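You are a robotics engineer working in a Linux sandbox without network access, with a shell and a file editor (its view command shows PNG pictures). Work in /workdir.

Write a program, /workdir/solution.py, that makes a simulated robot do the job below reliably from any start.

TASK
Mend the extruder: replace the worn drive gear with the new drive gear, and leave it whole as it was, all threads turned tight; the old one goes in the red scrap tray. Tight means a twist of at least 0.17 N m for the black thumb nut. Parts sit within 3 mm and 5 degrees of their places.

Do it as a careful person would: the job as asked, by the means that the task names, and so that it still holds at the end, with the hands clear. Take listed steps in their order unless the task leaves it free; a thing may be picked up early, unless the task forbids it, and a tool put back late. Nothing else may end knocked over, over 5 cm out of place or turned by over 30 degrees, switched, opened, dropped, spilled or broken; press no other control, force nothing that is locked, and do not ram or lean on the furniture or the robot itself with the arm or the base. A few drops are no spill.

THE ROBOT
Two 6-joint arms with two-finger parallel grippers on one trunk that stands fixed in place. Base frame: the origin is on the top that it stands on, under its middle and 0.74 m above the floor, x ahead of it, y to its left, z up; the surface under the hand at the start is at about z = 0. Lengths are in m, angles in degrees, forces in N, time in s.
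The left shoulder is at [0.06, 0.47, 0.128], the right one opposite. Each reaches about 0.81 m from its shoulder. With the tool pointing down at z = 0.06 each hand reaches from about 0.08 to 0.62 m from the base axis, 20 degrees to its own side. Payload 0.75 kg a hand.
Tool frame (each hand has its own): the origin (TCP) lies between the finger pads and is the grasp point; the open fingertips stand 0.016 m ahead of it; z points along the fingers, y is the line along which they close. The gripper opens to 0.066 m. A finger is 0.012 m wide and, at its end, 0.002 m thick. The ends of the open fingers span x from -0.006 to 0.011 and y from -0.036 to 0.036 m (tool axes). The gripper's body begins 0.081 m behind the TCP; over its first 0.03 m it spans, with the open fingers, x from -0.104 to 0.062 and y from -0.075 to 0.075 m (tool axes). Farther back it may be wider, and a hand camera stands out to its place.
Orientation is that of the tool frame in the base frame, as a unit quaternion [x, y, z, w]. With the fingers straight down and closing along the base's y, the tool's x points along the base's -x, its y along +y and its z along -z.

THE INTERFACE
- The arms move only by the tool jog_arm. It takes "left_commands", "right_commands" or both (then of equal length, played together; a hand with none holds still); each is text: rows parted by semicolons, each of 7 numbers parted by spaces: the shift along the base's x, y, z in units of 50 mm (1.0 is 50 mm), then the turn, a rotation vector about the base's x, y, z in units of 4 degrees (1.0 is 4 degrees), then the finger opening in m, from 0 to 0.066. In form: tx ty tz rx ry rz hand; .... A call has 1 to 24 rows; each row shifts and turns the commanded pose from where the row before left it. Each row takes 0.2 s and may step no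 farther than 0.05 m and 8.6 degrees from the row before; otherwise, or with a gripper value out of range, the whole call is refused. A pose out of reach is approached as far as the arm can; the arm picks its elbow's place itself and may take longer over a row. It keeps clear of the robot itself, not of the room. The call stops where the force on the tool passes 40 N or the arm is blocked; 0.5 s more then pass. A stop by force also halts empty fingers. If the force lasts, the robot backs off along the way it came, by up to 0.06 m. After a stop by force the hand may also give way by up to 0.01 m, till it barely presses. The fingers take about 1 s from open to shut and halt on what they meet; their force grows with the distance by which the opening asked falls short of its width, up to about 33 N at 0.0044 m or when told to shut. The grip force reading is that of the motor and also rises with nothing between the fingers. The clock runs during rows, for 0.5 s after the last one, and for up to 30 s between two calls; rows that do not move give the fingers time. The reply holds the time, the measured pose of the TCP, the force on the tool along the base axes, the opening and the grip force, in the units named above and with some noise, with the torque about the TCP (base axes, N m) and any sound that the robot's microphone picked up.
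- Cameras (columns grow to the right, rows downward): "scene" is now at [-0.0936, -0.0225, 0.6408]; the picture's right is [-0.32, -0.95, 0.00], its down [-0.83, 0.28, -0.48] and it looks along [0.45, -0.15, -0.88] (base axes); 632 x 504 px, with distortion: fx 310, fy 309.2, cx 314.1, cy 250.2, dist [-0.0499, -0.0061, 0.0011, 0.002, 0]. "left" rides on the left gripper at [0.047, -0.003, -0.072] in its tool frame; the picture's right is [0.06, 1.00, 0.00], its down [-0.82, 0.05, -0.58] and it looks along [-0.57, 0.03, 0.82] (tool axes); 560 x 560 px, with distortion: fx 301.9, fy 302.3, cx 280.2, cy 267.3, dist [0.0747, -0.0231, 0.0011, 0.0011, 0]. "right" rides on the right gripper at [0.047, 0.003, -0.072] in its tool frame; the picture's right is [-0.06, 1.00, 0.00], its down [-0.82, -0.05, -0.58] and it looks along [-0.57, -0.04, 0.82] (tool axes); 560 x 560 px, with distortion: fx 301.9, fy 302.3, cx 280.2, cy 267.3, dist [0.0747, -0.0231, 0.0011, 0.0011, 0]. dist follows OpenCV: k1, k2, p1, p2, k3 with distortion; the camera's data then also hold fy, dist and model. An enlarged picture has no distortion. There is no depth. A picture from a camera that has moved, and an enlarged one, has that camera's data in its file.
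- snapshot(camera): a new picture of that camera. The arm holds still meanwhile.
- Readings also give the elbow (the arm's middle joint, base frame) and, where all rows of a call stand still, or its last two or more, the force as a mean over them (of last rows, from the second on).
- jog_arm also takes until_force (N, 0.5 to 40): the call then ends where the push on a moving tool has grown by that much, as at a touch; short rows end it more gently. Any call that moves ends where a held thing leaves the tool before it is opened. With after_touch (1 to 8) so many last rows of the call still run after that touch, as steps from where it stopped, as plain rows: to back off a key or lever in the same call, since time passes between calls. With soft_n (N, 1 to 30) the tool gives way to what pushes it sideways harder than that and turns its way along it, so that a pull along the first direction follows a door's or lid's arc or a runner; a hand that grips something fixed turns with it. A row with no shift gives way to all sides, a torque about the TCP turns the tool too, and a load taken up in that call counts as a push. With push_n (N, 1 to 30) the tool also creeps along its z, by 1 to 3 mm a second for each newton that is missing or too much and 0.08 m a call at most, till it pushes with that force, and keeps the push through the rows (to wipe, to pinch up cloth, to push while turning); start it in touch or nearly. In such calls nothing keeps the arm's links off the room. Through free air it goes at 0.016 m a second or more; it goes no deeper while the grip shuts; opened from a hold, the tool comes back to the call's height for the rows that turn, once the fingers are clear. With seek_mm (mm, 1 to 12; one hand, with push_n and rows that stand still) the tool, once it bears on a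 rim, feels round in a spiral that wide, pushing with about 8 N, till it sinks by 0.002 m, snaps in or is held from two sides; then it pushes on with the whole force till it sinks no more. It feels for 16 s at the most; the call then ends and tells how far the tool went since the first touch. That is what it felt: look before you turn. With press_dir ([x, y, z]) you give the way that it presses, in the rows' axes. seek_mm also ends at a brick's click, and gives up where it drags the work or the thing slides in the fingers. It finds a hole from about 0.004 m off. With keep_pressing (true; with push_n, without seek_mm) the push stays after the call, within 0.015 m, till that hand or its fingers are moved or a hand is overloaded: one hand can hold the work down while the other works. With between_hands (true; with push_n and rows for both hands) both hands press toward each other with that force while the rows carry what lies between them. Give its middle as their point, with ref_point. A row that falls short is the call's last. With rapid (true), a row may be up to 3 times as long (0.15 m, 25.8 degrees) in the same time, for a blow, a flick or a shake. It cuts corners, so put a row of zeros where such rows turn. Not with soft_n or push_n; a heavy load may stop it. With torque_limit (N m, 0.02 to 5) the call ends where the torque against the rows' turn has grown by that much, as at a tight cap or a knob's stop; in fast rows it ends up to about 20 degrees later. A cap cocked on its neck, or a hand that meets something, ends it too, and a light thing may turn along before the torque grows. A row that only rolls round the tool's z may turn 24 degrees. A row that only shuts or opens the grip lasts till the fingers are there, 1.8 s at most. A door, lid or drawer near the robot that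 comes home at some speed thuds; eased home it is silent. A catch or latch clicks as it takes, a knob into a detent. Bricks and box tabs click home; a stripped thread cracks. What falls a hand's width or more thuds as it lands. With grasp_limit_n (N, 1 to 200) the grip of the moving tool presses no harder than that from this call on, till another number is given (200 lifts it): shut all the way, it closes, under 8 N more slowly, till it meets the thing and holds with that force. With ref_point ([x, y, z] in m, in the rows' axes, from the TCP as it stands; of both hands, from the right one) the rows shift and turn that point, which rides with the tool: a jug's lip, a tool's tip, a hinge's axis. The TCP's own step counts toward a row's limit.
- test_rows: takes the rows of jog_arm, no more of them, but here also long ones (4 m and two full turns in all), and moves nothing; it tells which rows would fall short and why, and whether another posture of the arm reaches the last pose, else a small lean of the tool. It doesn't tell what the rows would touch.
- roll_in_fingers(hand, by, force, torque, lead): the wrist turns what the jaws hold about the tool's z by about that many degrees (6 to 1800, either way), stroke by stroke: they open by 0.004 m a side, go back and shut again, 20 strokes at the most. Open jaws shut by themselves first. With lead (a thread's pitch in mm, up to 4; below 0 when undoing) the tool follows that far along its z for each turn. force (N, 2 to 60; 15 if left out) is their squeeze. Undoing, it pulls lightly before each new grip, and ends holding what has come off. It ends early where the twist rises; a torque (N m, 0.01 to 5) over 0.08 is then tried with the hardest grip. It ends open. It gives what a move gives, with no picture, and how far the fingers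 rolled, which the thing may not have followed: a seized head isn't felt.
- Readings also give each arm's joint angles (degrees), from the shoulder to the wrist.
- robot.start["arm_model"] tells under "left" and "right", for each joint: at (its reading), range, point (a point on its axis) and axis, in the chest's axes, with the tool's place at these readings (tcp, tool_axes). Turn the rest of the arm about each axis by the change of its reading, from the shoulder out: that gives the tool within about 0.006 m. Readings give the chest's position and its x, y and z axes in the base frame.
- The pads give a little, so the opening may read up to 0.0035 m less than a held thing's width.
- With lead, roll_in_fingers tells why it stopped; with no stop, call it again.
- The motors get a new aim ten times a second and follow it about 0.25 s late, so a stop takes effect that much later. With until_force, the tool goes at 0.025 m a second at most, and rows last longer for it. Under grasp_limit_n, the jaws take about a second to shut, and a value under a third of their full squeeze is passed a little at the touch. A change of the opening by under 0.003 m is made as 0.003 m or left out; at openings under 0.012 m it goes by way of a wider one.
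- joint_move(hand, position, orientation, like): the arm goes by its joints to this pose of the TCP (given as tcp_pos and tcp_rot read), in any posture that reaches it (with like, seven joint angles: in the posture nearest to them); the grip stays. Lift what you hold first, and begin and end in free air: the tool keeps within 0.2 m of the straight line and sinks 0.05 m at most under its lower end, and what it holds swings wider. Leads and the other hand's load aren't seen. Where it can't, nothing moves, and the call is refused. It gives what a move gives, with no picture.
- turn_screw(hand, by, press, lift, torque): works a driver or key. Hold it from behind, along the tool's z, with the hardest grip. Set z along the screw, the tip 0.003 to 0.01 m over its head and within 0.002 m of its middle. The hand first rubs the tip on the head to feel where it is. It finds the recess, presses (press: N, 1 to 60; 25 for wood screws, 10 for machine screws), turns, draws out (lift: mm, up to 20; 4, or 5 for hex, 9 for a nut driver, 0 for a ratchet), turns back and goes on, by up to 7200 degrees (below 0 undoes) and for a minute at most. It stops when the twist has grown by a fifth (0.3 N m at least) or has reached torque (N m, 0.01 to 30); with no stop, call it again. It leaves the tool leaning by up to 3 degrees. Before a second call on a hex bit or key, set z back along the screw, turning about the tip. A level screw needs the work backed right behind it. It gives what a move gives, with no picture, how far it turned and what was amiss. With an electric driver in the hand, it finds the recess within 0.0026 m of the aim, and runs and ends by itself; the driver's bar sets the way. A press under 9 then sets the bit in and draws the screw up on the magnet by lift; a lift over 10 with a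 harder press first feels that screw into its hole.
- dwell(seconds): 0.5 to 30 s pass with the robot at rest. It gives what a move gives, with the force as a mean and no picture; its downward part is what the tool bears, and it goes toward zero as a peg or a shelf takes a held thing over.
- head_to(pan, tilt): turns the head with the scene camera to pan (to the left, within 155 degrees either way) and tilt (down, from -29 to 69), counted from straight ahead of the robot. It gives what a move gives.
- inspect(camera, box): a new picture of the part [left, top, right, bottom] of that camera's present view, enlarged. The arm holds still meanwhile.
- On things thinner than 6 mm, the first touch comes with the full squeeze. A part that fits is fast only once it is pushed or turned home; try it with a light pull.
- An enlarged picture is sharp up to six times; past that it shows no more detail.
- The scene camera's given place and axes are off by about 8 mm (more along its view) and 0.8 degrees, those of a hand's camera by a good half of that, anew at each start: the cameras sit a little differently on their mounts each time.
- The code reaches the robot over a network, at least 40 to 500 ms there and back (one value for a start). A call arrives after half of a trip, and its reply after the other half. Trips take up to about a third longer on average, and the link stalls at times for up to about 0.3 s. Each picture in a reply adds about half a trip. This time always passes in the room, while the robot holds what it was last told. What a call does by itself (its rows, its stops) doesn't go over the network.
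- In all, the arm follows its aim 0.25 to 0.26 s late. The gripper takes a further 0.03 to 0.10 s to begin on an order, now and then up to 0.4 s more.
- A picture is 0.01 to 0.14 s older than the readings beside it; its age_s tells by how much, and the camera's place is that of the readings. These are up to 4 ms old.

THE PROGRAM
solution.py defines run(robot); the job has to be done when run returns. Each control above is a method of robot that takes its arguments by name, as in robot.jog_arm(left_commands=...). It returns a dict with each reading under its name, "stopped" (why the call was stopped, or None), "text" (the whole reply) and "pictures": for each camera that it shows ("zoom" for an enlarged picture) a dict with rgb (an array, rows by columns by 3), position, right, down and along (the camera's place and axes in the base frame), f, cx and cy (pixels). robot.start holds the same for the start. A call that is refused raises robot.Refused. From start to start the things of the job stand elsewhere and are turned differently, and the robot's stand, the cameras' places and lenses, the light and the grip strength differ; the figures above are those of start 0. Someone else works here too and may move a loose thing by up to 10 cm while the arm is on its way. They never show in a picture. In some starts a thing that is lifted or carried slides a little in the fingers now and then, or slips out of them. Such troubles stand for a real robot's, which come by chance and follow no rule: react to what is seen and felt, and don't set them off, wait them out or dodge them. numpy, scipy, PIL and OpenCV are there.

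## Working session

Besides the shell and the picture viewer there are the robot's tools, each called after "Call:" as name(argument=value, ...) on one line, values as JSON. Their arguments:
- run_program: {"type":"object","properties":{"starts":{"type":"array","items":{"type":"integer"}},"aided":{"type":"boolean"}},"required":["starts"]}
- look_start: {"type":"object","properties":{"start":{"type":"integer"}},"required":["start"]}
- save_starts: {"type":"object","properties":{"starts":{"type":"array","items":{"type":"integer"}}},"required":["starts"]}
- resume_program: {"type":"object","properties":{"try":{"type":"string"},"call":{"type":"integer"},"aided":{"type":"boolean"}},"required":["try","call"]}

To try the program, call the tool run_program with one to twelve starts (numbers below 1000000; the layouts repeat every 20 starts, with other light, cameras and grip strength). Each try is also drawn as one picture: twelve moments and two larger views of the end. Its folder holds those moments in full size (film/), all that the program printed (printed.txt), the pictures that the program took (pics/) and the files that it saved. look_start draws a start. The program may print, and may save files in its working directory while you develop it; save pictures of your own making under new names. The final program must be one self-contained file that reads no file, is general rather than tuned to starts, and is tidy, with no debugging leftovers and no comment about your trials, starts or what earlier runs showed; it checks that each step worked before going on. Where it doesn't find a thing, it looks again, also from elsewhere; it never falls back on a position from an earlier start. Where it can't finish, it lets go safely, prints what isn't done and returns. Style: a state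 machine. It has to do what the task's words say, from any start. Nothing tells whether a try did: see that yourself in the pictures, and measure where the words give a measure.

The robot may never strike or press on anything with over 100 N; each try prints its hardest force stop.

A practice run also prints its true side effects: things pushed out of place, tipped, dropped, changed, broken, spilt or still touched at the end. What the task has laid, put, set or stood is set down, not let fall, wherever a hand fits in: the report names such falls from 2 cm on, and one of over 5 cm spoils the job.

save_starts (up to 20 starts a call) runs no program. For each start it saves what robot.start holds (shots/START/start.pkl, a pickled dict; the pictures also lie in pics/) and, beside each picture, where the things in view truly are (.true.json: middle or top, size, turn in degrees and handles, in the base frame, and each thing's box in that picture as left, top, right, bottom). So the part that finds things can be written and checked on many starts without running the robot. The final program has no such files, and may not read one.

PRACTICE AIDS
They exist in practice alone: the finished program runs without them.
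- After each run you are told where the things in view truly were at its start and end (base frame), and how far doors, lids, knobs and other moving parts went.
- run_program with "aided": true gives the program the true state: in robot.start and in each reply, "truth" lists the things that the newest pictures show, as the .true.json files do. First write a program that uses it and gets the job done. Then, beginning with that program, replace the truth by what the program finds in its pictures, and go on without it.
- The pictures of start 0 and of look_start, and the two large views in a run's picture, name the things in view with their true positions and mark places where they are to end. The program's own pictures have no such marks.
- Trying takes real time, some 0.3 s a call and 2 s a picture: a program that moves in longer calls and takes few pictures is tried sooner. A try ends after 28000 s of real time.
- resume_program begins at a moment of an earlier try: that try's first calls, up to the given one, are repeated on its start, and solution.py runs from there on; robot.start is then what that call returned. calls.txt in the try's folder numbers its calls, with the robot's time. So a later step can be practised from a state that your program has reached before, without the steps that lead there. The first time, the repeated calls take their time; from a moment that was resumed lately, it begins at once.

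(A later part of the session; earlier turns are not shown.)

```bash
cd /workdir; cat src/a_geometry.py src/b_vision.py
```

```text
"""Replace the extruder's worn drive gear with the new one.

The scene camera finds the things; the hand cameras then fit edge models to them,
which also calibrates each arm. A state machine takes the extruder apart, scraps the
worn gear and rebuilds the stack, looking before and after every step.

Poses are 4x4 matrices in metres. Angles are in degrees, small lengths in millimetres.
"""
from dataclasses import dataclass, replace
from functools import cached_property, reduce
from itertools import product

import cv2
import numpy as np
from numpy.linalg import inv, norm
from scipy.ndimage import median_filter
from scipy.spatial import ConvexHull
from scipy.spatial.transform import Rotation

MM = 1e-3


class Setback(Exception):
    """A step did not go as it should; the job regroups and looks again."""


# ------------------------------------------------------------------ geometry

def turn(vector):
    return Rotation.from_rotvec(vector, degrees=True).as_matrix()


def rotvec(matrix):
    return Rotation.from_matrix(matrix).as_rotvec(degrees=True)


def pose(rotation=np.eye(3), position=(0, 0, 0)):
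    T = np.eye(4)
    T[:3, :3], T[:3, 3] = rotation, position
    return T


def at(x=0, y=0, z=0):
    return pose(position=np.array([x, y, z]) * MM)


def turned(x=0, y=0, z=0):
    return pose(turn([x, y, z]))


def upright(position, yaw):
    return pose(turn([0, 0, yaw]), position)


def raised(T, millimetres):
    return at(z=millimetres) @ T


def apply(T, points):
    return np.asarray(points) @ T[:3, :3].T + T[:3, 3]


def unit(vectors):
    return vectors / norm(vectors, axis=-1, keepdims=True)


def gap(A, B):
    """The shift (mm) and turn (degrees) from pose A to pose B, along the outer axes."""
    return np.r_[(B[:3, 3] - A[:3, 3]) / MM, rotvec(B[:3, :3] @ A[:3, :3].T)]


def moved(T, step):
    return pose(turn(step[3:]) @ T[:3, :3], T[:3, 3] + step[:3] * MM)


def heading(T):
    return np.degrees(np.arctan2(T[1, 0] - T[0, 1], T[0, 0] + T[1, 1]))


def tilt(T):
    return np.degrees(np.arccos(np.clip(T[2, 2], -1, 1)))


def rolled(T):
    """The turn about its own z that points the x of a lying pose down."""
    return np.degrees(np.arctan2(-T[2, 1], -T[2, 0]))


def apart(a, b):
    """The level distance (mm) between two points or poses."""
    a, b = (x[:2, 3] if x.ndim == 2 else x[:2] for x in (a, b))
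    return norm(a - b) / MM


def wrapped(angle):
    return (angle + 180) % 360 - 180


def angle_about(axis, a, b):
    """The turn about the axis that takes direction a towards direction b."""
    return np.degrees(np.arctan2(axis @ np.cross(a, b), a @ b - (a @ axis) * (b @ axis)))


def cheapest(options):
    """Of pairs of a cost and a thing, the one that costs least."""
    return min(options, key=lambda option: option[0], default=(np.inf, None))


def likeliest(fits):
    """Of pairs of a pose and a score, the one that scores best."""
    return max(fits, key=lambda fit: fit[1], default=(None, 0))


def ranked(fits):
    return sorted(fits, key=lambda fit: -fit[1])


def variances(*sigmas):
    return np.diag(np.square(np.hstack(sigmas).astype(float)))


# ------------------------------------------------------------------ vision

class View:
    """A picture without distortion, with the pose of its camera and what blocks its sight."""
    COARSE = 3

    def __init__(self, picture):
        rgb = np.ascontiguousarray(picture["rgb"])
        self.f, self.centre = picture["f"], np.array([picture["cx"], picture["cy"]], float)
        if picture.get("dist") is not None:
            ideal = np.array([[self.f, 0, self.centre[0]], [0, self.f, self.centre[1]], [0, 0, 1]])
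            lens = ideal.copy()
            lens[1, 1] = picture["fy"]
            rgb = cv2.undistort(rgb, lens, np.array(picture["dist"], float), None, ideal)
        self.rgb, self.size = rgb, np.array(rgb.shape[1::-1])
        self.image = cv2.GaussianBlur(np.sqrt(rgb.astype(np.float32) + 8) * 16, (0, 0), 0.9)
        axes = np.array([picture["right"], picture["down"], picture["along"]]).T
        self.pose = pose(Rotation.from_matrix(axes).as_matrix(), picture["position"])
        self.blockers = []

    @property
    def eye(self):
        return self.pose[:3, 3]

    def project(self, points):
        local = apply(inv(self.pose), points)
        return local[..., :2] / np.maximum(local[..., 2:], 1e-3) * self.f + self.centre

    def rays(self, pixels):
        flat = (np.asarray(pixels, float) - self.centre) / self.f
        return unit(np.insert(flat, 2, 1, axis=-1) @ self.pose[:3, :3].T)

    def at_height(self, pixels, z):
        rays = self.rays(pixels)
        return self.eye + rays * (z - self.eye[2]) / np.minimum(rays[..., 2:], -0.05)

    @cached_property
    def edge_maps(self):
        """Coarse maps of edge strength, one for each of twelve directions."""
        small = cv2.resize(self.image, None, fx=1 / self.COARSE, fy=1 / self.COARSE, interpolation=cv2.INTER_AREA)
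        gx, gy = cv2.Sobel(small, cv2.CV_32F, 1, 0) / 8, cv2.Sobel(small, cv2.CV_32F, 0, 1) / 8
        size = norm(np.hypot(gx, gy), axis=2)
        maps = []
        for angle in np.arange(12) * np.pi / 12:
            along = norm(gx * np.cos(angle) + gy * np.sin(angle), axis=2)
            maps.append(cv2.GaussianBlur((along / (size + 1e-3)) ** 8 * size ** 2 / (size ** 2 + 100), (0, 0), 1))
        return np.array(maps, np.float32)

    @cached_property
    def balanced(self):
        """The picture scaled so that the grey of the table is (1, 1, 1)."""
        rgb = cv2.GaussianBlur(self.rgb.astype(np.float32), (0, 0), 0.7)
        grey = (rgb.min(axis=2) > 0.6 * rgb.max(axis=2)) & (rgb.max(axis=2) > 70)
        return (rgb + 4) / (np.median(rgb[grey], axis=0) + 4 if grey.any() else 128)

    def patches(self, colour, z):
        """Pose and side lengths (mm, longer first) of each patch of a colour that lies at height z."""
        mask = colour(*np.moveaxis(self.balanced, 2, 0)).astype(np.uint8)
        mask = cv2.morphologyEx(mask, cv2.MORPH_CLOSE, np.ones((3, 3), np.uint8))
        found = []
        for outline in cv2.findContours(mask, cv2.RETR_EXTERNAL, cv2.CHAIN_APPROX_NONE)[0]:
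            if len(outline) >= 8:
                points = self.at_height(outline[:, 0], z)[:, :2] / MM
                centre, sides, yaw = cv2.minAreaRect(points.astype(np.float32))
                found.append((at(*centre) @ turned(z=yaw), np.sort(sides)[::-1]))
        return found

    def spots(self, colour, size, blockers):
        """Places just over the table that show a spot of this colour and size (mm), each with its strength."""
        grid = np.moveaxis(np.mgrid[-100:550:3, -500:500:3, 10:11], 0, -1)[:, :, 0] * MM
        pixels = self.project(grid).astype(np.float32)
        plan = cv2.remap(self.balanced.astype(np.float32), pixels, None, cv2.INTER_LINEAR, borderMode=cv2.BORDER_REPLICATE)
        light = np.minimum(median_filter(plan.max(axis=2), 19), 1)        # below one in shadows
        like = (colour(*np.moveaxis(plan, 2, 0) / light) * ((pixels >= 0) & (pixels < self.size)).all(axis=2)).astype(np.float32)
        for blocker, B in [*self.blockers, *blockers]:
            like[like > 0] *= ~blocker.hides(apply(inv(B), self.eye), apply(inv(B), grid[like > 0]), 3 * MM)
        inner, outer = (cv2.GaussianBlur(like, (0, 0), size / k) for k in (12, 4))
        strength = inner - 1.3 * outer
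        peaks = (strength >= cv2.dilate(strength, np.ones((11, 11)))) & (strength > 0.1)
        return list(zip(grid[peaks], strength[peaks]))


class Shape:
    """Edges to look for in a picture, and convex solids that hide edges. Built in millimetres."""

    def __init__(self):
        self.solids, self.marks, self.tubes, self.bores = [], [], [], []

    def solid(self, corners):
        self.solids.append(ConvexHull(np.array(corners, float) * MM).equations)

    def line(self, a, b, face1=(0, 0, 0), face2=(0, 0, 0), radius=0, step=1.5, trim=0.8):
        """An edge between two faces, given by their normals; it may be rounded."""
        a, b = np.array(a, float), np.array(b, float)
        length, along = norm(b - a), unit(b - a)
        for u in np.linspace(trim, length - trim, max(2, int((length - 2 * trim) / step))):
            self.marks.append([*(a + u * along) * MM, *along, *face1, *face2, radius * MM, 1])

    def box(self, low, high, radius=0, step=1.5, edges=True):
        ends, inset = np.array([low, high], float), 0.15 + 0.35 * radius
        self.solid(np.stack(np.meshgrid(*(ends + [[inset], [-inset]]).T), -1).reshape(-1, 3))
        for axis, i, j in np.ndindex(3 * edges, 2, 2):
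            u, v = (axis + 1) % 3, (axis + 2) % 3
            face1, face2 = np.eye(3)[u] * (2 * i - 1), np.eye(3)[v] * (2 * j - 1)
            edge = ends.copy()
            edge[:, u], edge[:, v] = ends[i, u], ends[j, v]
            self.line(*(edge - radius * (face1 + face2)), face1, face2, radius, step, 0.8 + radius)

    def ring(self, x, y, z, radius, count=24, weight=1):
        for a in np.arange(count) * 2 * np.pi / count:
            point = np.array([x + radius * np.cos(a), y + radius * np.sin(a), z]) * MM
            self.marks.append([*point, -np.sin(a), np.cos(a), 0, 0, 0, 0, 0, 0, 0, 0, weight])

    def rod(self, x, y, z0, z1, radius, weight=1):
        self.solid([[x + (radius - 0.1) * np.cos(a), y + (radius - 0.1) * np.sin(a), z]
                    for a in np.arange(16) * np.pi / 8 for z in (z0 + 0.1, z1 - 0.1)])
        for z in np.linspace(z0 + 0.7, z1 - 0.7, max(2, int((z1 - z0) / 1.5))) if weight else ():
            self.tubes.append([x * MM, y * MM, z * MM, radius * MM, weight])

    def bore(self, x, z0, z1, radius, weight=1):
        """A hole right through: its rims, the lower one also as far as it shows inside."""
        for z in (z0, z1):
            self.ring(x, 0, z, radius, weight=weight)
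        self.bores.append([x * MM, z0 * MM, z1 * MM, radius * MM, weight])

    def wheel(self, teeth, root, tip, z0, z1, hub, step):
        """A toothed wheel on a hub. The ridges of its teeth count only in views from the side or from below."""
        a, up = np.arange(2 * teeth) * np.pi / teeth, np.array([0, 0, 1])
        corners = np.c_[np.cos(a), np.sin(a), 0 * a] * np.tile([tip, root], teeth)[:, None]
        flanks = unit(np.cross(np.roll(corners, -1, axis=0) - corners, up))
        for k, corner in enumerate(corners):
            self.line(corners[k - 1] + z1 * up, corner + z1 * up, flanks[k - 1], up, step=step, trim=0.6)
            self.line(corners[k - 1] + z0 * up, corner + z0 * up, flanks[k - 1], -up, step=step, trim=0.6)
            if k % 2 == 0:
                self.line(corner + z0 * up, corner + z1 * up, flanks[k - 1] - 1.3 * up, flanks[k] - 1.3 * up, step=2)
        for out in unit(corners):
            for z, face in ((0, out - 0.1 * up), (z0, out)):
                point, along = hub * out + z * up, 0.3 * np.cross(up, out)
                self.line(point - along, point + along, face, face, trim=0)
        self.rod(0, 0, z0, z1, root, weight=0)
        self.rod(0, 0, 0, z0, hub)

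    def hides(self, eye, points, margin=0):
        hidden = np.zeros(len(points), bool)
        for planes in self.solids:
            start, rate = planes[:, :3] @ eye + planes[:, 3] - margin, (points - eye) @ planes[:, :3].T
            with np.errstate(divide="ignore", invalid="ignore"):
                t = -start / rate
            enter, leave = np.where(rate < 0, t, 0).max(axis=1), np.where(rate > 0, t, 1).min(axis=1)
            hidden |= np.maximum(enter, 0) < np.minimum(leave, 1)
        return hidden

    def clearance(self, points):
        """About how far (mm) each point is from the solids; below zero inside one."""
        return np.min([(points @ planes[:, :3].T + planes[:, 3]).max(axis=1) for planes in self.solids], axis=0) / MM

    def edges(self, eye):
        """Rows of point, direction and weight for the edges that show from the eye."""
        marks = np.array(self.marks)
        points, along, face1, face2 = (marks[:, k:k + 3] for k in (0, 3, 6, 9))
        sight = unit(eye - points)
        front1, front2 = (sight * face1).sum(axis=1), (sight * face2).sum(axis=1)
        shows = ~face1.any(axis=1) | (front1 * front2 < 0) | ((marks[:, 12] == 0) & (front1 > 0) & (front2 > 0))
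        side = unit(np.cross(along, sight))
        side *= np.sign((side * (face1 + face2)).sum(axis=1, keepdims=True))
        rows = [np.c_[points + side * marks[:, 12:13], along, marks[:, 13]][shows]]
        if self.tubes:
            tubes = np.array(self.tubes)
            towards = eye[:2] - tubes[:, :2]
            c = np.minimum(tubes[:, 3:4] / norm(towards, axis=1, keepdims=True), 1)
            for sign in (1, -1):
                rim = unit(towards) * c + sign * unit(towards)[:, ::-1] * [-1, 1] * np.sqrt(1 - c * c)
                rows.append(np.c_[tubes[:, :2] + rim * tubes[:, 3:4], tubes[:, 2],
                                  np.tile([0, 0, 1], (len(tubes), 1)), tubes[:, 4]][c[:, 0] < 0.5])
        rows = np.vstack(rows)
        rows = [rows[~self.hides(eye, rows[:, :3])]]
        a = np.arange(24) * np.pi / 12
        for x, z0, z1, radius, weight in self.bores:
            rim = np.c_[x + radius * np.cos(a), radius * np.sin(a), z0 + 0 * a]
            mouth = rim + (eye - rim) * (z1 - z0) / (eye[2] - z0)
            inside = (np.hypot(mouth[:, 0] - x, mouth[:, 1]) < radius - 0.3 * MM) & (eye[2] > z1)
            rows.append(np.c_[rim, -np.sin(a), np.cos(a), 0 * a, weight + 0 * a][inside])
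        return np.vstack(rows)


def joined(*members):
    """One shape from several, each given with its shift."""
    whole = Shape()
    for shape, T in members:
        shift = T[:3, 3]
        whole.solids += [np.c_[planes[:, :3], planes[:, 3] - planes[:, :3] @ shift] for planes in shape.solids]
        whole.marks += [[*(row[:3] + shift), *row[3:]] for row in shape.marks]
        whole.tubes += [[*(row[:3] + shift), *row[3:]] for row in shape.tubes]
    return whole


def visible(view, shape, T, blockers):
    eye = apply(inv(T), view.eye)
    rows = shape.edges(eye)
    points = apply(T, rows[:, :3])
    pixels = view.project(points)
    shows = ((pixels > 4) & (pixels < view.size - 5)).all(axis=1)
    shows &= norm(np.cross(rows[:, 3:6], unit(eye - rows[:, :3])), axis=1) > 0.15
    for blocker, B in [*view.blockers, *blockers]:
        shows &= ~blocker.hides(apply(inv(B), view.eye), apply(inv(B), points), 0.7 * MM)
    return rows[shows, :3], rows[shows, 3:6], rows[shows, 6]


def in_picture(view, T, points, along):
    pixels = view.project(apply(T, points))
    tangents = unit(view.project(apply(T, points + 1e-4 * along)) - pixels)
    return pixels, tangents, tangents[:, ::-1] * [-1, 1]


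def nearest_edges(view, pixels, tangents, normals, sigma):
    """Distance along each normal to the likeliest edge in the picture, and its strength (0 to 1)."""
    reach = int(np.ceil(2.5 * sigma)) + 1
    steps = np.arange(-reach - 2, reach + 3)[None, :, None] * normals[:, None]
    profile = 0
    for offset in (-2, 0, 2):
        grid = ((pixels + offset * tangents)[:, None] + steps).astype(np.float32)
        profile = profile + cv2.remap(view.image, grid, None, cv2.INTER_LINEAR, borderMode=cv2.BORDER_REPLICATE) / 3
    slope = norm(profile[:, 2:] - profile[:, :-2], axis=2) / 2
    a, b, c = slope[:, :-2], slope[:, 1:-1], slope[:, 2:]
    distance = np.arange(-reach, reach + 1) + np.clip(0.5 * (a - c) / np.minimum(a - 2 * b + c, -1e-6), -0.5, 0.5)
    strength = np.where((b >= a) & (b > c), b * b / (b * b + 36), 0)
    best = np.arange(len(pixels)), np.argmax(strength * np.exp(-distance ** 2 / (2 * sigma ** 2)), axis=1)
    return distance[best], strength[best]


@dataclass
class Search:
    """A shape to be found in a view near a guessed pose.

    The doubt gives the spread of the guess about the pivot, along and about the shape's
    own axes. Every fit returns a pose and the share of the edges that it explains.
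    """
    view: View
    shape: Shape
    guess: np.ndarray
    pivot: np.ndarray
    doubt: tuple
    blockers: tuple = ()

    def fit(self, T, sigmas=(10, 7, 5, 3.5, 2.5, 2, 1.5, 1.5)):
        view, pivot = self.view, self.pivot
        prior = 1 / np.r_[np.array(self.doubt[:3]) * MM, np.radians(self.doubt[3:])] ** 2
        for k, sigma in enumerate(sigmas):
            if k % 3 == 0:
                points, along, weights = visible(view, self.shape, T, self.blockers)
                if len(points) < 25:
                    return T, 0.0
            pixels, tangents, normals = in_picture(view, T, points, along)
            distance, strength = nearest_edges(view, pixels, tangents, normals, sigma)
            to_camera = inv(view.pose) @ T
            local = apply(to_camera, points)
            slope = np.c_[normals, -(normals * local[:, :2]).sum(axis=1) / local[:, 2]] * view.f / local[:, 2:]
            slope = slope @ to_camera[:3, :3]
            J = np.c_[slope, np.cross(points - pivot, slope)]
            X = inv(self.guess) @ T
            strayed = np.r_[apply(X, pivot) - pivot, np.radians(rotvec(X[:3, :3]))]
            step = np.zeros(6)
            for scale in (sigma, 0.7 * sigma, 0.5 * sigma):
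                w = weights * strength / (1 + ((distance - J @ step) / scale) ** 2) ** 2 / max(2, sigma) ** 2
                step = np.linalg.solve(J.T @ (J * w[:, None]) + np.diag(prior), J.T @ (w * distance) - prior * strayed)
            R = turn(np.degrees(step[3:]))
            T = T @ pose(R, pivot - R @ pivot + step[:3])
        return T, float(np.average(strength * np.exp(-(distance - J @ step) ** 2 / 2.9), weights=weights))

    def shifts(self, T, reach, count):
        """Poses shifted across the picture, by up to reach mm, where the outline meets edges; each with a merit."""
        view, k = self.view, View.COARSE
        points, along, weights = visible(view, self.shape, T, self.blockers)
        if len(points) < 25:
            return []
        pixels, _, normals = in_picture(view, T, points, along)
        middle = apply(T, self.pivot)
        distance = norm(middle - view.eye)
        r = int(min(reach * MM / distance * view.f, 240) / k) + 1
        maps = np.pad(view.edge_maps, ((0, 0), (r + 1, r + 1), (r + 1, r + 1)), constant_values=0.1)
        directions = np.round(np.arctan2(normals[:, 1], normals[:, 0]) / np.pi * 12).astype(int) % 12
        merit = np.zeros((2 * r + 1, 2 * r + 1), np.float32)
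        for (x, y), d, w in zip(np.round((pixels - 1) / k).astype(int) + 1, directions, weights / weights.sum()):
            merit += w * maps[d, y:y + 2 * r + 1, x:x + 2 * r + 1]
        peaks = np.argwhere(merit >= cv2.dilate(merit, np.ones((5, 5))))
        found = []
        for y, x in sorted(peaks, key=lambda p: -merit[p[0], p[1]])[:count]:
            ray = view.rays(view.project(middle) + (np.array([x, y]) - r) * k)
            found.append((pose(position=view.eye + ray * distance - middle) @ T, merit[y, x]))
        return found

    def scan(self, starts, reach, count=6):
        """The best fit among the likeliest shifts of several starting poses."""
        shifted = [found for T in starts for found in self.shifts(T, reach, max(2, count // len(starts)))]
        fits = [self.fit(T) for T, _ in sorted(shifted, key=lambda found: -found[1])[:count]]
        return likeliest([(self.guess, 0.0), *fits])

    def credit(self, T, colour, contrast):
        """From 0 to 1: whether enough of the shape shows at T, with this colour within its outline and not round it."""
        view, points = self.view, visible(self.view, self.shape, T, self.blockers)[0]
        if len(points) < 25:
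            return 0
        corners = view.project(apply(T, points))
        corners = corners[ConvexHull(corners, qhull_options="QJ").vertices]
        sides = np.roll(corners, 1, axis=0) - corners
        outline = np.vstack([corners + u * sides for u in (0.1, 0.3, 0.5, 0.7, 0.9)])
        lengths = np.tile(norm(sides, axis=1), 5)
        middle = apply(T, self.pivot)
        outward = np.tile(sides[:, ::-1] * [-1, 1], (5, 1)) / (lengths[:, None] + 1e-6) * view.f * MM / norm(middle - view.eye)

        def fill(pixels):
            x, y = np.clip(pixels, 0, view.size - 1).astype(int).T
            return np.average(colour(*view.balanced[y, x].T), weights=lengths)

        within = sum(fill(outline + u * (view.project(middle) - outline)) for u in (0.2, 0.5))
        share = len(points) / len(self.shape.edges(apply(inv(T), view.eye)))
        return min(within, 1) * (1 - contrast * fill(outline + 3 * outward)) * min(share / 0.7, 1)

    def swung(self, T, x=0, y=0, z=0):
        return T @ pose(position=self.pivot) @ turned(x, y, z) @ pose(position=-self.pivot)

    def locate(self, reach, good=0.68, rounds=8):
        """Fit from the guess, then from ever more starts round it until the fit is good."""
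        random, best = np.random.default_rng(0), self.fit(self.guess)
        for k in range(rounds):
            if best[1] > good:
                break
            base, spread = (best[0], 0.3) if k % 3 == 2 else (self.guess, 0.8)
            starts = [self.swung(base, *random.normal(size=3) * self.doubt[3:] * spread) for _ in range(5)]
            best = likeliest([best, self.scan([base, *starts], reach, 5)])
        return self.fit(best[0], (3, 2, 1.5, 1.5))
```

```bash
cd /workdir; cat src/c_things.py
```

```text
# ------------------------------------------------------------------ the things

PAD = 3.5            # middle of the finger pads along the tool's x
TIPS = 16            # the fingertips along the tool's z
MIDDLE = at(z=80)    # middle of the stack, in the extruder's frame


def body_shape():
    """The extruder without its loose parts; x runs from the pin past the shaft to the stud."""
    shape = Shape()
    shape.box((-65, -50, 0), (65, 50, 11.6), radius=0.6, step=3)
    shape.box((-27.35, -27.35, 11.6), (27.35, 27.35, 22.4))
    shape.box((-21, -21, 8), (21, 21, 52), edges=False)
    shape.box((-31.05, -21, 51.8), (31.05, 21, 57.7), radius=1.4)
    for x, y in ((1, 1), (1, -1), (-1, 1), (-1, -1)):
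        shape.ring(15.55 * x, 15.55 * y, 58.2, 2.42, 12)
    for x, radius, foot, top in ((-24, 3.05, 79.5, 87.9), (0, 2.55, 62, 87.9), (24, 3.05, 79.5, 102.4)):
        shape.rod(x, 0, foot, top - 3, radius)
        shape.ring(x, 0, top, 1.95, 16)
    for x in (-24, 24):
        shape.rod(x, 0, 58, 78.8, 4.5, weight=0.3)
    shape.ring(-12.9, 0, 64, 4.7, weight=0.5)
    return shape


def cover_shape():
    shape = Shape()
    shape.box((-34, -15, 0), (34, 15, 10))
    for x in (-24, 0, 24):
        shape.bore(x, 0, 10, 3.25)
    return shape


def nut_shape():
    shape = Shape()
    shape.wheel(24, 11.6, 12.25, 5, 14, hub=7.4, step=0.5)
    shape.bore(0, 0, 14, 3.3)
    return shape


def gear_shape():
    shape = Shape()
    shape.wheel(17, 9.05, 10.8, 9, 20, hub=6.45, step=0.7)
    shape.bore(0, 0, 20, 2.75, weight=2)
    return shape


def leaflet_shape():
    """The leaning board of the leaflet, from the middle of its foot."""
    shape = Shape()
    corners = np.array([[0, -210, 0], [0, 210, 0], [140, 210, 265], [140, -210, 265]])
    for a, b in zip(corners, np.roll(corners, -1, axis=0)):
        shape.line(a, b, step=12)
    shape.solid([*corners + [0.5, 0, 0], *corners * [0, 1, 0] + [190, 0, 0]])
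    return shape


def finger_shape(opening):
    shape = Shape()
    y = opening / MM / 2 - 0.05
    a, b, c = np.array([[PAD + 5.04, y, TIPS], [PAD - 5.04, y, TIPS], [PAD + 5.04, y + 1.6, TIPS]])
    inner, outer = np.array([-7.8, 2.2, -22]), np.array([4, 10.5, -22])
    roots = [b + 2.5 * inner, c + 2.5 * outer, a + [10, 5.5, -55], b + [-19.5, 26.25, -55]]
    for side in (-1, 1):
        mirror = np.array([1, side, 1])
        for start, end, step in ((a, b, 0.6), (a, c, 0.35), (b, b + inner, 1), (c, c + 0.7 * outer, 1)):
            shape.line(start * mirror, end * mirror, step=step, trim=step)
        shape.solid(np.array([a, b, c, *roots]) * mirror + [0, 0.1 * side, -0.1])
    return shape


def finger_points(opening):
    """Points all over the fingers when they are so far (mm) apart."""
    tip = np.array([[[x, y, 0] for x in np.linspace(-5, 5, 6)] for y in (0, 1.6)]).reshape(-1, 3)
    root = np.array([[[x, y, -55] for x in np.linspace(-24.5, 15, 6)] for y in (5.5, 28)]).reshape(-1, 3)
    points = np.vstack([tip + u * (root - tip) for u in np.linspace(0, 1, 15)]) + [PAD, opening / 2, TIPS]
    return np.r_[points, points * [1, -1, 1]] * MM


def red(r, g, b):
    return (r > 1.5 * g) & (r > 1.35 * b)


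def crimson(r, g, b):
    return red(r, g, b) & (g < 1.35 * b)


def blue(r, g, b):
    return (b > 1.5 * r) & (b > 1.15 * g)


def gold(r, g, b):
    return (r > 1.5 * b) & (g > 1.25 * b) & (g > 0.55 * r)


def dark(r, g, b):
    return np.clip(2 - 2.4 * np.maximum(np.maximum(r, g), b), 0, 1)


@dataclass(eq=False)
class Tray:
    colour: object
    side: float
    height: float
    floor: float

    @cached_property
    def shape(self):
        """Its walls."""
        shape, half = Shape(), self.side / 2
        for inner, outer in ((-half, 5 - half), (half - 5, half)):
            shape.box((inner, -half, -9), (outer, half, self.height), edges=False)
            shape.box((-half, inner, -9), (half, outer, self.height), edges=False)
        return shape


@dataclass(eq=False)
class Part:
    name: str
    shape: Shape
    colour: object
    seat: np.ndarray     # its pose in the extruder's frame
    entry: float         # height over the seat at which it meets the tip of its post
    height: float
    width: float
    waist: float         # the height at which it is gripped
    lean: float = 0      # of the tool that fits it, by preference
    tooth: float = 0     # angle from tooth to tooth; none if it is not round
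    hole: float = 0      # the hole that meets its post first, along its x
    good: float = 0.67   # the score of a good fit

    @cached_property
    def core(self):
        """Points all through it."""
        grid = np.mgrid[-32:33:4, -12:13:4, 1:20:4].reshape(3, -1).T * MM
        return grid[self.shape.clearance(grid) < 0]

    def middle(self, T):
        return apply(T, [0, 0, self.height * MM / 2])

    def foot(self, T):
        """The point under its middle, as low as its lowest edge."""
        return np.r_[self.middle(T)[:2], apply(T, np.array(self.shape.marks)[:, :3])[:, 2].min()]

    def stood(self, T, spot):
        """The shift that brings the part from T to rest on the spot."""
        return pose(position=spot - self.foot(T))

    def span(self, in_hand):
        """Its width (mm) between the fingers."""
        return self.height if abs(in_hand[1, 2]) > 0.7 else self.width

    def aligned(self, T, like):
        """Of the poses that look the same as T, the one that is turned least from another."""
        if self.tooth:
            return T @ turned(z=heading(inv(T) @ like))
        twins = [T @ at(z=self.height / 2) @ turned(*axis) @ at(z=-self.height / 2) for axis in 180 * np.eye(4)[:, :3]]
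        return min((twin for twin in twins if tilt(twin) < 135), key=lambda twin: norm(gap(twin, like)[3:]))

    def squared(self, in_hand):
        """Its pose in the hand, turned by whole teeth so that its y lies along the fingers' closing line."""
        yaw = np.degrees(np.arctan2(-in_hand[1, 0], in_hand[1, 1]))
        return in_hand @ turned(z=self.tooth * round(yaw / self.tooth)) if self.tooth else in_hand

    @staticmethod
    def attitude(T):
        """0 if it is upright, 1 if it lies on its side, 2 if it is upside down."""
        return round(tilt(T) / 90)

    def attitudes(self):
        """The ways in which it can lie on a flat top."""
        if not self.tooth:
            return [turned(z=yaw) @ turned(x=roll) for yaw in range(0, 180, 5) for roll in (0, 90)]
        standing = [turned(y=flip) @ turned(z=self.tooth * k / 3) for flip in (0, 180) for k in range(3)]
        return standing + [turned(z=yaw) @ turned(y=90) for yaw in np.arange(0, 360, 7.5)]

    def grasps(self, T, along=0):
        """Poses of the tool that grip the part at T, in groups that differ only by a turn about its axis."""
        attitude, bottom = self.attitude(T), self.foot(T)[2]
        flanks = [(self.waist, [0]), (self.waist, [180])]
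        if attitude == 1:
            groups = [(self.height / 2, [90, 270]), *(flanks if self.tooth else ())]
        else:
            groups = [(self.waist, range(0, 360, 15))] if self.tooth else flanks
        for lean in sorted({self.lean, 0, *range(-35, 46, 10)}):
            lowest = bottom / MM + 2 + 4 * np.cos(np.radians(lean)) + 5 * abs(np.sin(np.radians(lean)))
            for height, yaws in groups:
                pads = T @ at(along, 0, height) @ turned(z=rolled(T) * (attitude == 1)) @ turned(y=-90 * attitude)
                pads = raised(pads, max(lowest - pads[2, 3] / MM, 0))
                yield [pads @ turned(z=yaw) @ turned(y=180 - lean) @ at(-PAD, 0, 4 - TIPS) for yaw in yaws]

    @staticmethod
    def slant(in_hand, lean):
        """By how much the held part is off upright when the tool leans so."""
        return tilt(turned(y=180 - lean) @ in_hand)

    def best_rest(self, in_hand):
        """How far from upright the held part can be set down, as a penalty, and the lean of the tool that does it."""
        options = []
        for lean in range(-35, 46):
            T = turned(y=180 - lean) @ in_hand
            attitude = self.attitude(T)
            slope = 0 if self.tooth else 20 * abs(T[2, 0])
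            options.append((25 * attitude + (tilt(T) / 3 - 30 * attitude) ** 2 + slope + abs(lean) / 100, lean))
        return min(options)


OVERHEAD = -28           # the lean that puts the hand's camera on the axis of what it holds
BODY, LEAFLET = body_shape(), leaflet_shape()
SCRAP_TRAY, PARTS_TRAY = Tray(red, 112, 25, 4), Tray(blue, 102, 11, 6)
NUT = Part("thumb nut", nut_shape(), dark, at(24, 0, 89), 13, 14, 23.4, 9.5, OVERHEAD, 15, good=0.57)
COVER = Part("cover", cover_shape(), crimson, at(0, 0, 79), 23, 10, 29.6, 6, hole=24)
WORN_GEAR = Part("worn gear", gear_shape(), dark, at(0, 0, 58), 29.5, 20, 20.4, 13.5, 0, 360 / 17)
NEW_GEAR = Part("new gear", gear_shape(), gold, at(0, 0, 58), 29.5, 20, 20.4, 14, OVERHEAD, 360 / 17)
```

```bash
cd /workdir; cat src/d_arm.py
```

```text
# ------------------------------------------------------------------ an arm

JOINTS = [0, 1, 3, 4, 5, 6]                   # the six that move
SHOULDER, ELBOW, PITCH, ROLL = 1, 2, 4, 5
ROW_UNITS = np.array([50, 50, 50, 4, 4, 4.0])
ROW_GRAIN = np.array([0.1, 0.1, 0.1, 0.04, 0.04, 0.04])    # the robot rounds finer steps
GRIPPER_LOW, GRIPPER_HIGH = np.array([-104, -75, -140]), np.array([62, 75, -81])


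def grained(row):
    return np.round(row / ROW_GRAIN) * ROW_GRAIN


class Arm:
    """Kinematics, calibration and motion of one arm.

    q holds the joint readings. The calibration (six joint offsets, then the shift and turn of
    the camera on its mount) makes true poses of them. The joints trail their aim by a bias
    and, in the direction of travel, by a dead band. Every free move teaches both of these,
    and any shift of the commanded pose, which the robot does not report.
    """

    def __init__(self, robot, side):
        self.robot, self.side = robot, side
        model, chest = robot.start["arm_model"][side], np.array(robot.start["chest position"])
        self.zero, self.limits = np.array(model["at"])[JOINTS], np.array(model["range"])[JOINTS]
        self.points, self.axes = np.array(model["point"])[JOINTS] + chest, unit(np.array(model["axis"])[JOINTS])
        self.home = pose(Rotation.from_matrix(np.array(model["tool_axes"]).T).as_matrix(), model["tcp"] + chest)
        self.base, self.roll_sign = self.points[SHOULDER], -np.sign(self.axes[ROLL] @ self.home[:3, 2])
        self.calibration, self.calibrated = np.zeros(12), False
        self.lag = np.array([0, -1, -0.2, 0, 0, 0, 0.1, 1.15, 0.3, 0, 0, 0])
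        self.lag_doubt = variances(0.08, 0.4, 0.3, 0.1, 0.1, 0.15, 0.05, 0.3, 0.15, 0, 0, 0, 2, 2, 5)
        self.read(robot.start)
        self.opening = round(self.width * MM, 3)
        self.mount = inv(self.pose) @ View(robot.start["pictures"][side]).pose
        self.command = self.pose
        lag = np.cross(self.command[:3, 2], [0, 0, -1])
        if norm(lag) < 0.03:                  # it has been told to point straight down
            self.command = moved(self.command, np.r_[0, 0, 0, np.degrees(lag)])
        self.aim = self.inverse(self.command)

    def forward(self, q):
        """The tool's pose and the Jacobian (mm and degrees a degree) at these joint angles."""
        T, axes, points = np.eye(4), [], []
        for R, axis, point in zip(turn(self.axes * (q - self.zero)[:, None]), self.axes, self.points):
            axes.append(T[:3, :3] @ axis)
            points.append(apply(T, point))
            T = T @ pose(R, point - R @ point)
        T = T @ self.home
        return T, np.c_[np.radians(np.cross(axes, T[:3, 3] - points)) / MM, axes].T

    def inverse(self, T):
        """Joint readings that put the tool at T, or stretch the arm towards it."""
        a, elbow, wrist = self.axes, self.points[ELBOW], self.points[PITCH]
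        upper, fore, target = elbow - self.base, wrist - elbow, apply(T @ inv(self.home), wrist) - self.base
        bend = (target @ target - upper @ upper - fore @ fore) / (2 * norm(upper) * norm(fore))
        d = np.zeros(6)
        d[2] = np.degrees(np.arccos(np.clip(bend, -1, 0.985))) - angle_about(a[2], upper, fore)
        d[0] = angle_about(a[0], upper + fore, target)
        d[1] = angle_about(a[1], upper + turn(a[2] * d[2]) @ fore, turn(-a[0] * d[0]) @ target)
        rest = turn(-a[2] * d[2]) @ turn(-a[1] * d[1]) @ turn(-a[0] * d[0]) @ T[:3, :3] @ self.home[:3, :3].T
        d[4] = np.degrees(np.arccos(np.clip(a[3] @ rest @ a[5], -1, 1))) - angle_about(a[4], a[3], a[5])
        d[3] = angle_about(a[3], turn(a[4] * d[4]) @ a[5], rest @ a[5])
        d[5] = angle_about(a[5], a[4], turn(-a[4] * d[4]) @ turn(-a[3] * d[3]) @ rest @ a[4])
        return wrapped(self.zero + d - self.calibration[:6])

    def strain(self, T):
        """How awkward it is to hold the tool at T; infinite where the arm cannot."""
        q = self.inverse(T)
        slack = np.minimum(q - self.limits[:, 0], self.limits[:, 1] - q)
        span = (apply(T @ inv(self.home), self.points[PITCH]) - self.base)[:2]
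        to_pole = norm(self.base[:2] + span * np.clip(-self.base[:2] @ span / (span @ span), 0, 1))
        if not 28 < q[ELBOW] < 152 or q[PITCH] < 12 or slack.min() < 8 or to_pole < 0.07:
            return np.inf
        return np.square(np.maximum([60 - q[ELBOW], q[ELBOW] - 130, 40 - q[PITCH], 30 - slack.min()], 0) / 12).sum()

    @property
    def pose(self):
        return self.forward(self.q + self.calibration[:6])[0]

    @property
    def empty(self):
        """Have the fingers shut on nothing?"""
        return self.width < 8

    def roll(self, T=None):
        """The last joint's angle, now or at T, counted anticlockwise as seen from behind the tool."""
        return (self.q if T is None else self.inverse(T))[ROLL] * self.roll_sign

    def read(self, reply):
        q = np.array(reply[f"{self.side}_joint angles"])[JOINTS]
        T = pose(Rotation.from_quat(reply[f"{self.side}_tcp_rot"]).as_matrix(), reply[f"{self.side}_tcp_pos"])
        self.q = q + self.correction(q, T, np.full(6, 0.04))
        self.width = reply[f"{self.side}_opening"] / MM
        self.twist = reply[f"{self.side}_wrist_torque"][2]

    def correction(self, q, T, freedom):
        """The change of q, of about the given size for each joint, that brings the tool closer to T."""
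        F, J = self.forward(q)
        return np.linalg.solve(J.T @ J / 0.01 + np.diag(freedom ** -2.0), J.T @ gap(F, T) / 0.01)

    def jog(self, rows, aim, hold=2, **options):
        """Play rows of shift (mm) and turn (degrees) that end at this joint aim. Returns what stopped them, if anything."""
        rows, lead = [*rows, *[np.zeros(6)] * hold], np.r_[(self.aim - self.q)[:ROLL], 0]
        for k in range(0, len(rows), 24):
            text = ";".join(" ".join(f"{v:.4f}" for v in (*row / ROW_UNITS, self.opening)) for row in rows[k:k + 24])
            reply = self.robot.jog_arm(**{f"{self.side}_commands": text}, **options)
            self.read(reply)
            if reply["stopped"] or "out of reach" in reply["text"]:
                self.start_afresh(lead)
                return reply["stopped"] or "the pose is out of reach"
        self.aim, self.command = aim, reduce(moved, rows, self.command)
        return None

    def start_afresh(self, lead):
        """Take the commanded pose to be where the arm is, but for this lead of the joints' aim."""
        self.aim, self.command = self.q + lead, self.forward(self.q + lead)[0]
        self.lag_doubt += variances(np.full(6, 0.3), np.zeros(6), 3, 3, 10)

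    def send(self, aims, **options):
        rows, T = [], self.command
        for q in aims:
            N = self.forward(q)[0]
            step = gap(T, N)
            for left in range(int(max(norm(step[:3]) / 49, norm(step[3:]) / 8.5)) + 1, 0, -1):
                rows.append(grained(gap(T, N) / left))
                T = moved(T, rows[-1])
        return self.jog(rows, aims[-1], **options)

    def spin(self, angle, pace=22, **options):
        """Turn the last joint alone, anticlockwise as seen from behind the tool, by at most pace degrees a row."""
        count = int(abs(angle) / pace) + 1
        rows = [grained(np.r_[0, 0, 0, -self.command[:3, 2] * angle / count])] * count
        self.lag_doubt[:6, :6] += variances(np.full(6, abs(angle) / 2000))
        return self.jog(rows, self.aim + np.eye(6)[ROLL] * angle * self.roll_sign, **options)

    def follow(self, way, free, **options):
        """Drive the joints through these readings, making up for their lag."""
        start = q = self.q
        bias, band = self.lag[:6], np.maximum(self.lag[6:], 0)
        side, run, aims = np.clip((self.aim - q - bias) / (band + 1e-6), -1, 1), np.zeros(6), []
        for goal in way:
            step = goal - q
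            new_side = np.where(abs(step) > 0.02, np.sign(step), 0)
            if np.abs((new_side - side) * band).max() > 0.4:
                aims.append(q + bias + new_side * band)
            aims.append(goal + bias + new_side * band)
            q, side, run = goal, new_side, np.where(run * step < 0, 0, run) + step
        stopped = self.send(aims, **options)
        drift = min(0.4, 0.07 + 0.01 * np.abs(self.q - start)[:ROLL].max())
        self.lag_doubt[:6, :6] += variances(np.array([0.3, 1, 0.6, 0.3, 0.5, 0.5]) * drift)
        if free and not stopped:
            if norm(self.forward(q)[1][:3] @ (self.q - q)) > 30:
                self.start_afresh(bias)
                return "it ended far from its goal"
            self.learn_lag(side, np.where(np.abs(run) > 0.15, 0, band))
        return stopped

    def learn_lag(self, side, slack):
        """A Kalman update from where the joints came to rest, each on the given side of its dead band."""
        to_joints = inv(self.forward(self.q)[1])
        H = np.c_[np.eye(6), np.diag(side), -to_joints[:, :3]]
        noise = to_joints @ variances(0.5, 0.5, 0.5, 0.2, 0.2, 0.2) @ to_joints.T + variances(slack + 0.03)
        gain = self.lag_doubt @ H.T @ inv(H @ self.lag_doubt @ H.T + noise)
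        change, shift = np.split(gain @ (self.aim - self.q - H[:, :12] @ self.lag), [12])
        self.lag, self.lag_doubt = np.clip(self.lag + change, -3, 3), self.lag_doubt - gain @ H @ self.lag_doubt
        self.command, self.aim = at(*shift) @ self.command, self.aim + to_joints[:, :3] @ shift

    def route(self, stops, step=25):
        """Joint readings along straight lines through the stops, at most step mm apart."""
        offsets, way, here, poses = self.calibration[:6], [self.q], self.pose[:3, 3], []
        for T in stops:
            q0, q1, shift = way[-1], self.inverse(T), T[:3, 3] - here
            count = int(max(norm(shift) / MM / step, np.abs(q1 - q0).max() / 8)) + 1
            for u in np.arange(1, count + 1) / count:
                poses.append(pose(self.forward(q0 + u * (q1 - q0) + offsets)[0][:3, :3], here + u * shift))
                way.append(self.inverse(poses[-1]))
            here = T[:3, 3]
        way, freedom = np.array(way[1:]), np.full(6, 2.0)
        if np.abs(way[:, SHOULDER] - self.q[SHOULDER]).max() < 0.4:    # not worth crossing its dead band
            way[:, SHOULDER], freedom[SHOULDER] = self.q[SHOULDER], 1e-4
        if norm(gap(self.forward(way[-1] + offsets)[0], stops[-1])[:3]) > 30:
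            raise Setback(f"the {self.side} arm does not reach so far")
        return [q + np.clip(self.correction(q + offsets, T, freedom), -1.5, 1.5) for q, T in zip(way, poses)]

    def go(self, *stops, step=25):
        """Move through free air."""
        stopped = self.follow(self.route(stops, step), free=True)
        if stopped:
            raise Setback(f"the {self.side} arm was stopped: {stopped}")

    def push(self, *stops, step=3, **options):
        """Move while in touch with something. Returns why the move was stopped, if it was."""
        return self.follow(self.route(stops, step), free=False, **options)

    def settle(self, T, across=0.8, height=2, tries=5):
        """Go to T, and again until the tool rests that close (mm) to it."""
        for _ in range(tries):
            miss = gap(self.pose, T)
            if norm(miss[:2]) < across and abs(miss[2]) < height and norm(miss[3:]) < 1.2:
                return
            self.go(T, step=8)

    def descend(self, T, across=0.8):
        """Come down on T in two moves, so that the second one knows the lag."""
        self.go(raised(T, 20), raised(T, 9), step=8)
        self.settle(T, across)

    def set_fingers(self, millimetres):
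        self.opening = millimetres * MM
        self.jog([], self.aim, hold=3 if millimetres else 1)

    def camera(self, q, calibration):
        return self.forward(q + calibration[:6])[0] @ moved(self.mount, calibration[6:])

    def look(self, point=None, half=280):
        """A view of so many pixels to each side of a point; without a point, of the whole picture."""
        camera = self.camera(self.q, self.calibration)
        local = np.array([0, 0, 1]) if point is None else apply(inv(camera), point)
        x, y = np.clip(local[:2] / local[2] * 302 + [280, 267], half, 560 - half).astype(int).tolist()
        view = View(self.robot.inspect(camera=self.side, box=[x - half, y - half, x + half, y + half])["pictures"]["zoom"])
        view.pose, view.blockers = camera, [(finger_shape(self.width * MM), self.pose)]
        return view

    def sight_fingers(self):
        """Where the camera sees the point between the fingertips, in its own frame."""
        tip = np.array([PAD, 0, TIPS]) * MM
        view = self.look(apply(self.pose, tip), 150)
        fingers, view.blockers = view.blockers[0][0], []
        search = Search(view, fingers, self.pose, tip, (2, 2, 2, 0.3, 0.3, 0.3))
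        T, score = likeliest([search.fit(self.pose), search.scan([self.pose], 6)])
        return apply(inv(view.pose) @ T, tip) if score > 0.4 else None

    def calibrate(self, sightings, extruder, doubt, tip=None):
        """Fit the calibration to sightings (q, pose in the camera) of the extruder and to the fingertips.

        Returns the extruder's pose and how badly the sightings agree with it.
        """
        sigmas = np.array([2, 1.5, 1.5, 2.5, 2.5, 2.5, 4, 4, 4, 0.4, 0.4, 0.4, doubt, doubt, 1.5])

        def placed(x):
            return upright(np.r_[extruder[:2, 3] + x[12:14] * MM, 0], heading(extruder) + x[14])

        def misses(x):
            rows = [x / sigmas]
            if tip is not None:
                rows.append((apply(moved(self.mount, x[6:12]), tip) / MM - [PAD, 0, TIPS]) / [0.2, 0.2, 0.3])
            for q, seen in sightings:
                miss = gap(placed(x) @ MIDDLE, self.camera(q, x[:12]) @ seen @ MIDDLE)
                rows.append(miss / [0.3, 0.3, 0.6, 0.15, 0.15, 0.12])
            return np.hstack(rows)

        x = np.zeros(15)
        for _ in range(4):
            miss = misses(x)
            J = np.array([misses(x + d) - miss for d in 1e-3 * np.eye(15)]).T / 1e-3
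            x = x - np.linalg.lstsq(J, miss, rcond=None)[0]
        self.calibration = x[:12]
        return placed(x), np.sqrt(np.mean(misses(x) ** 2))
```

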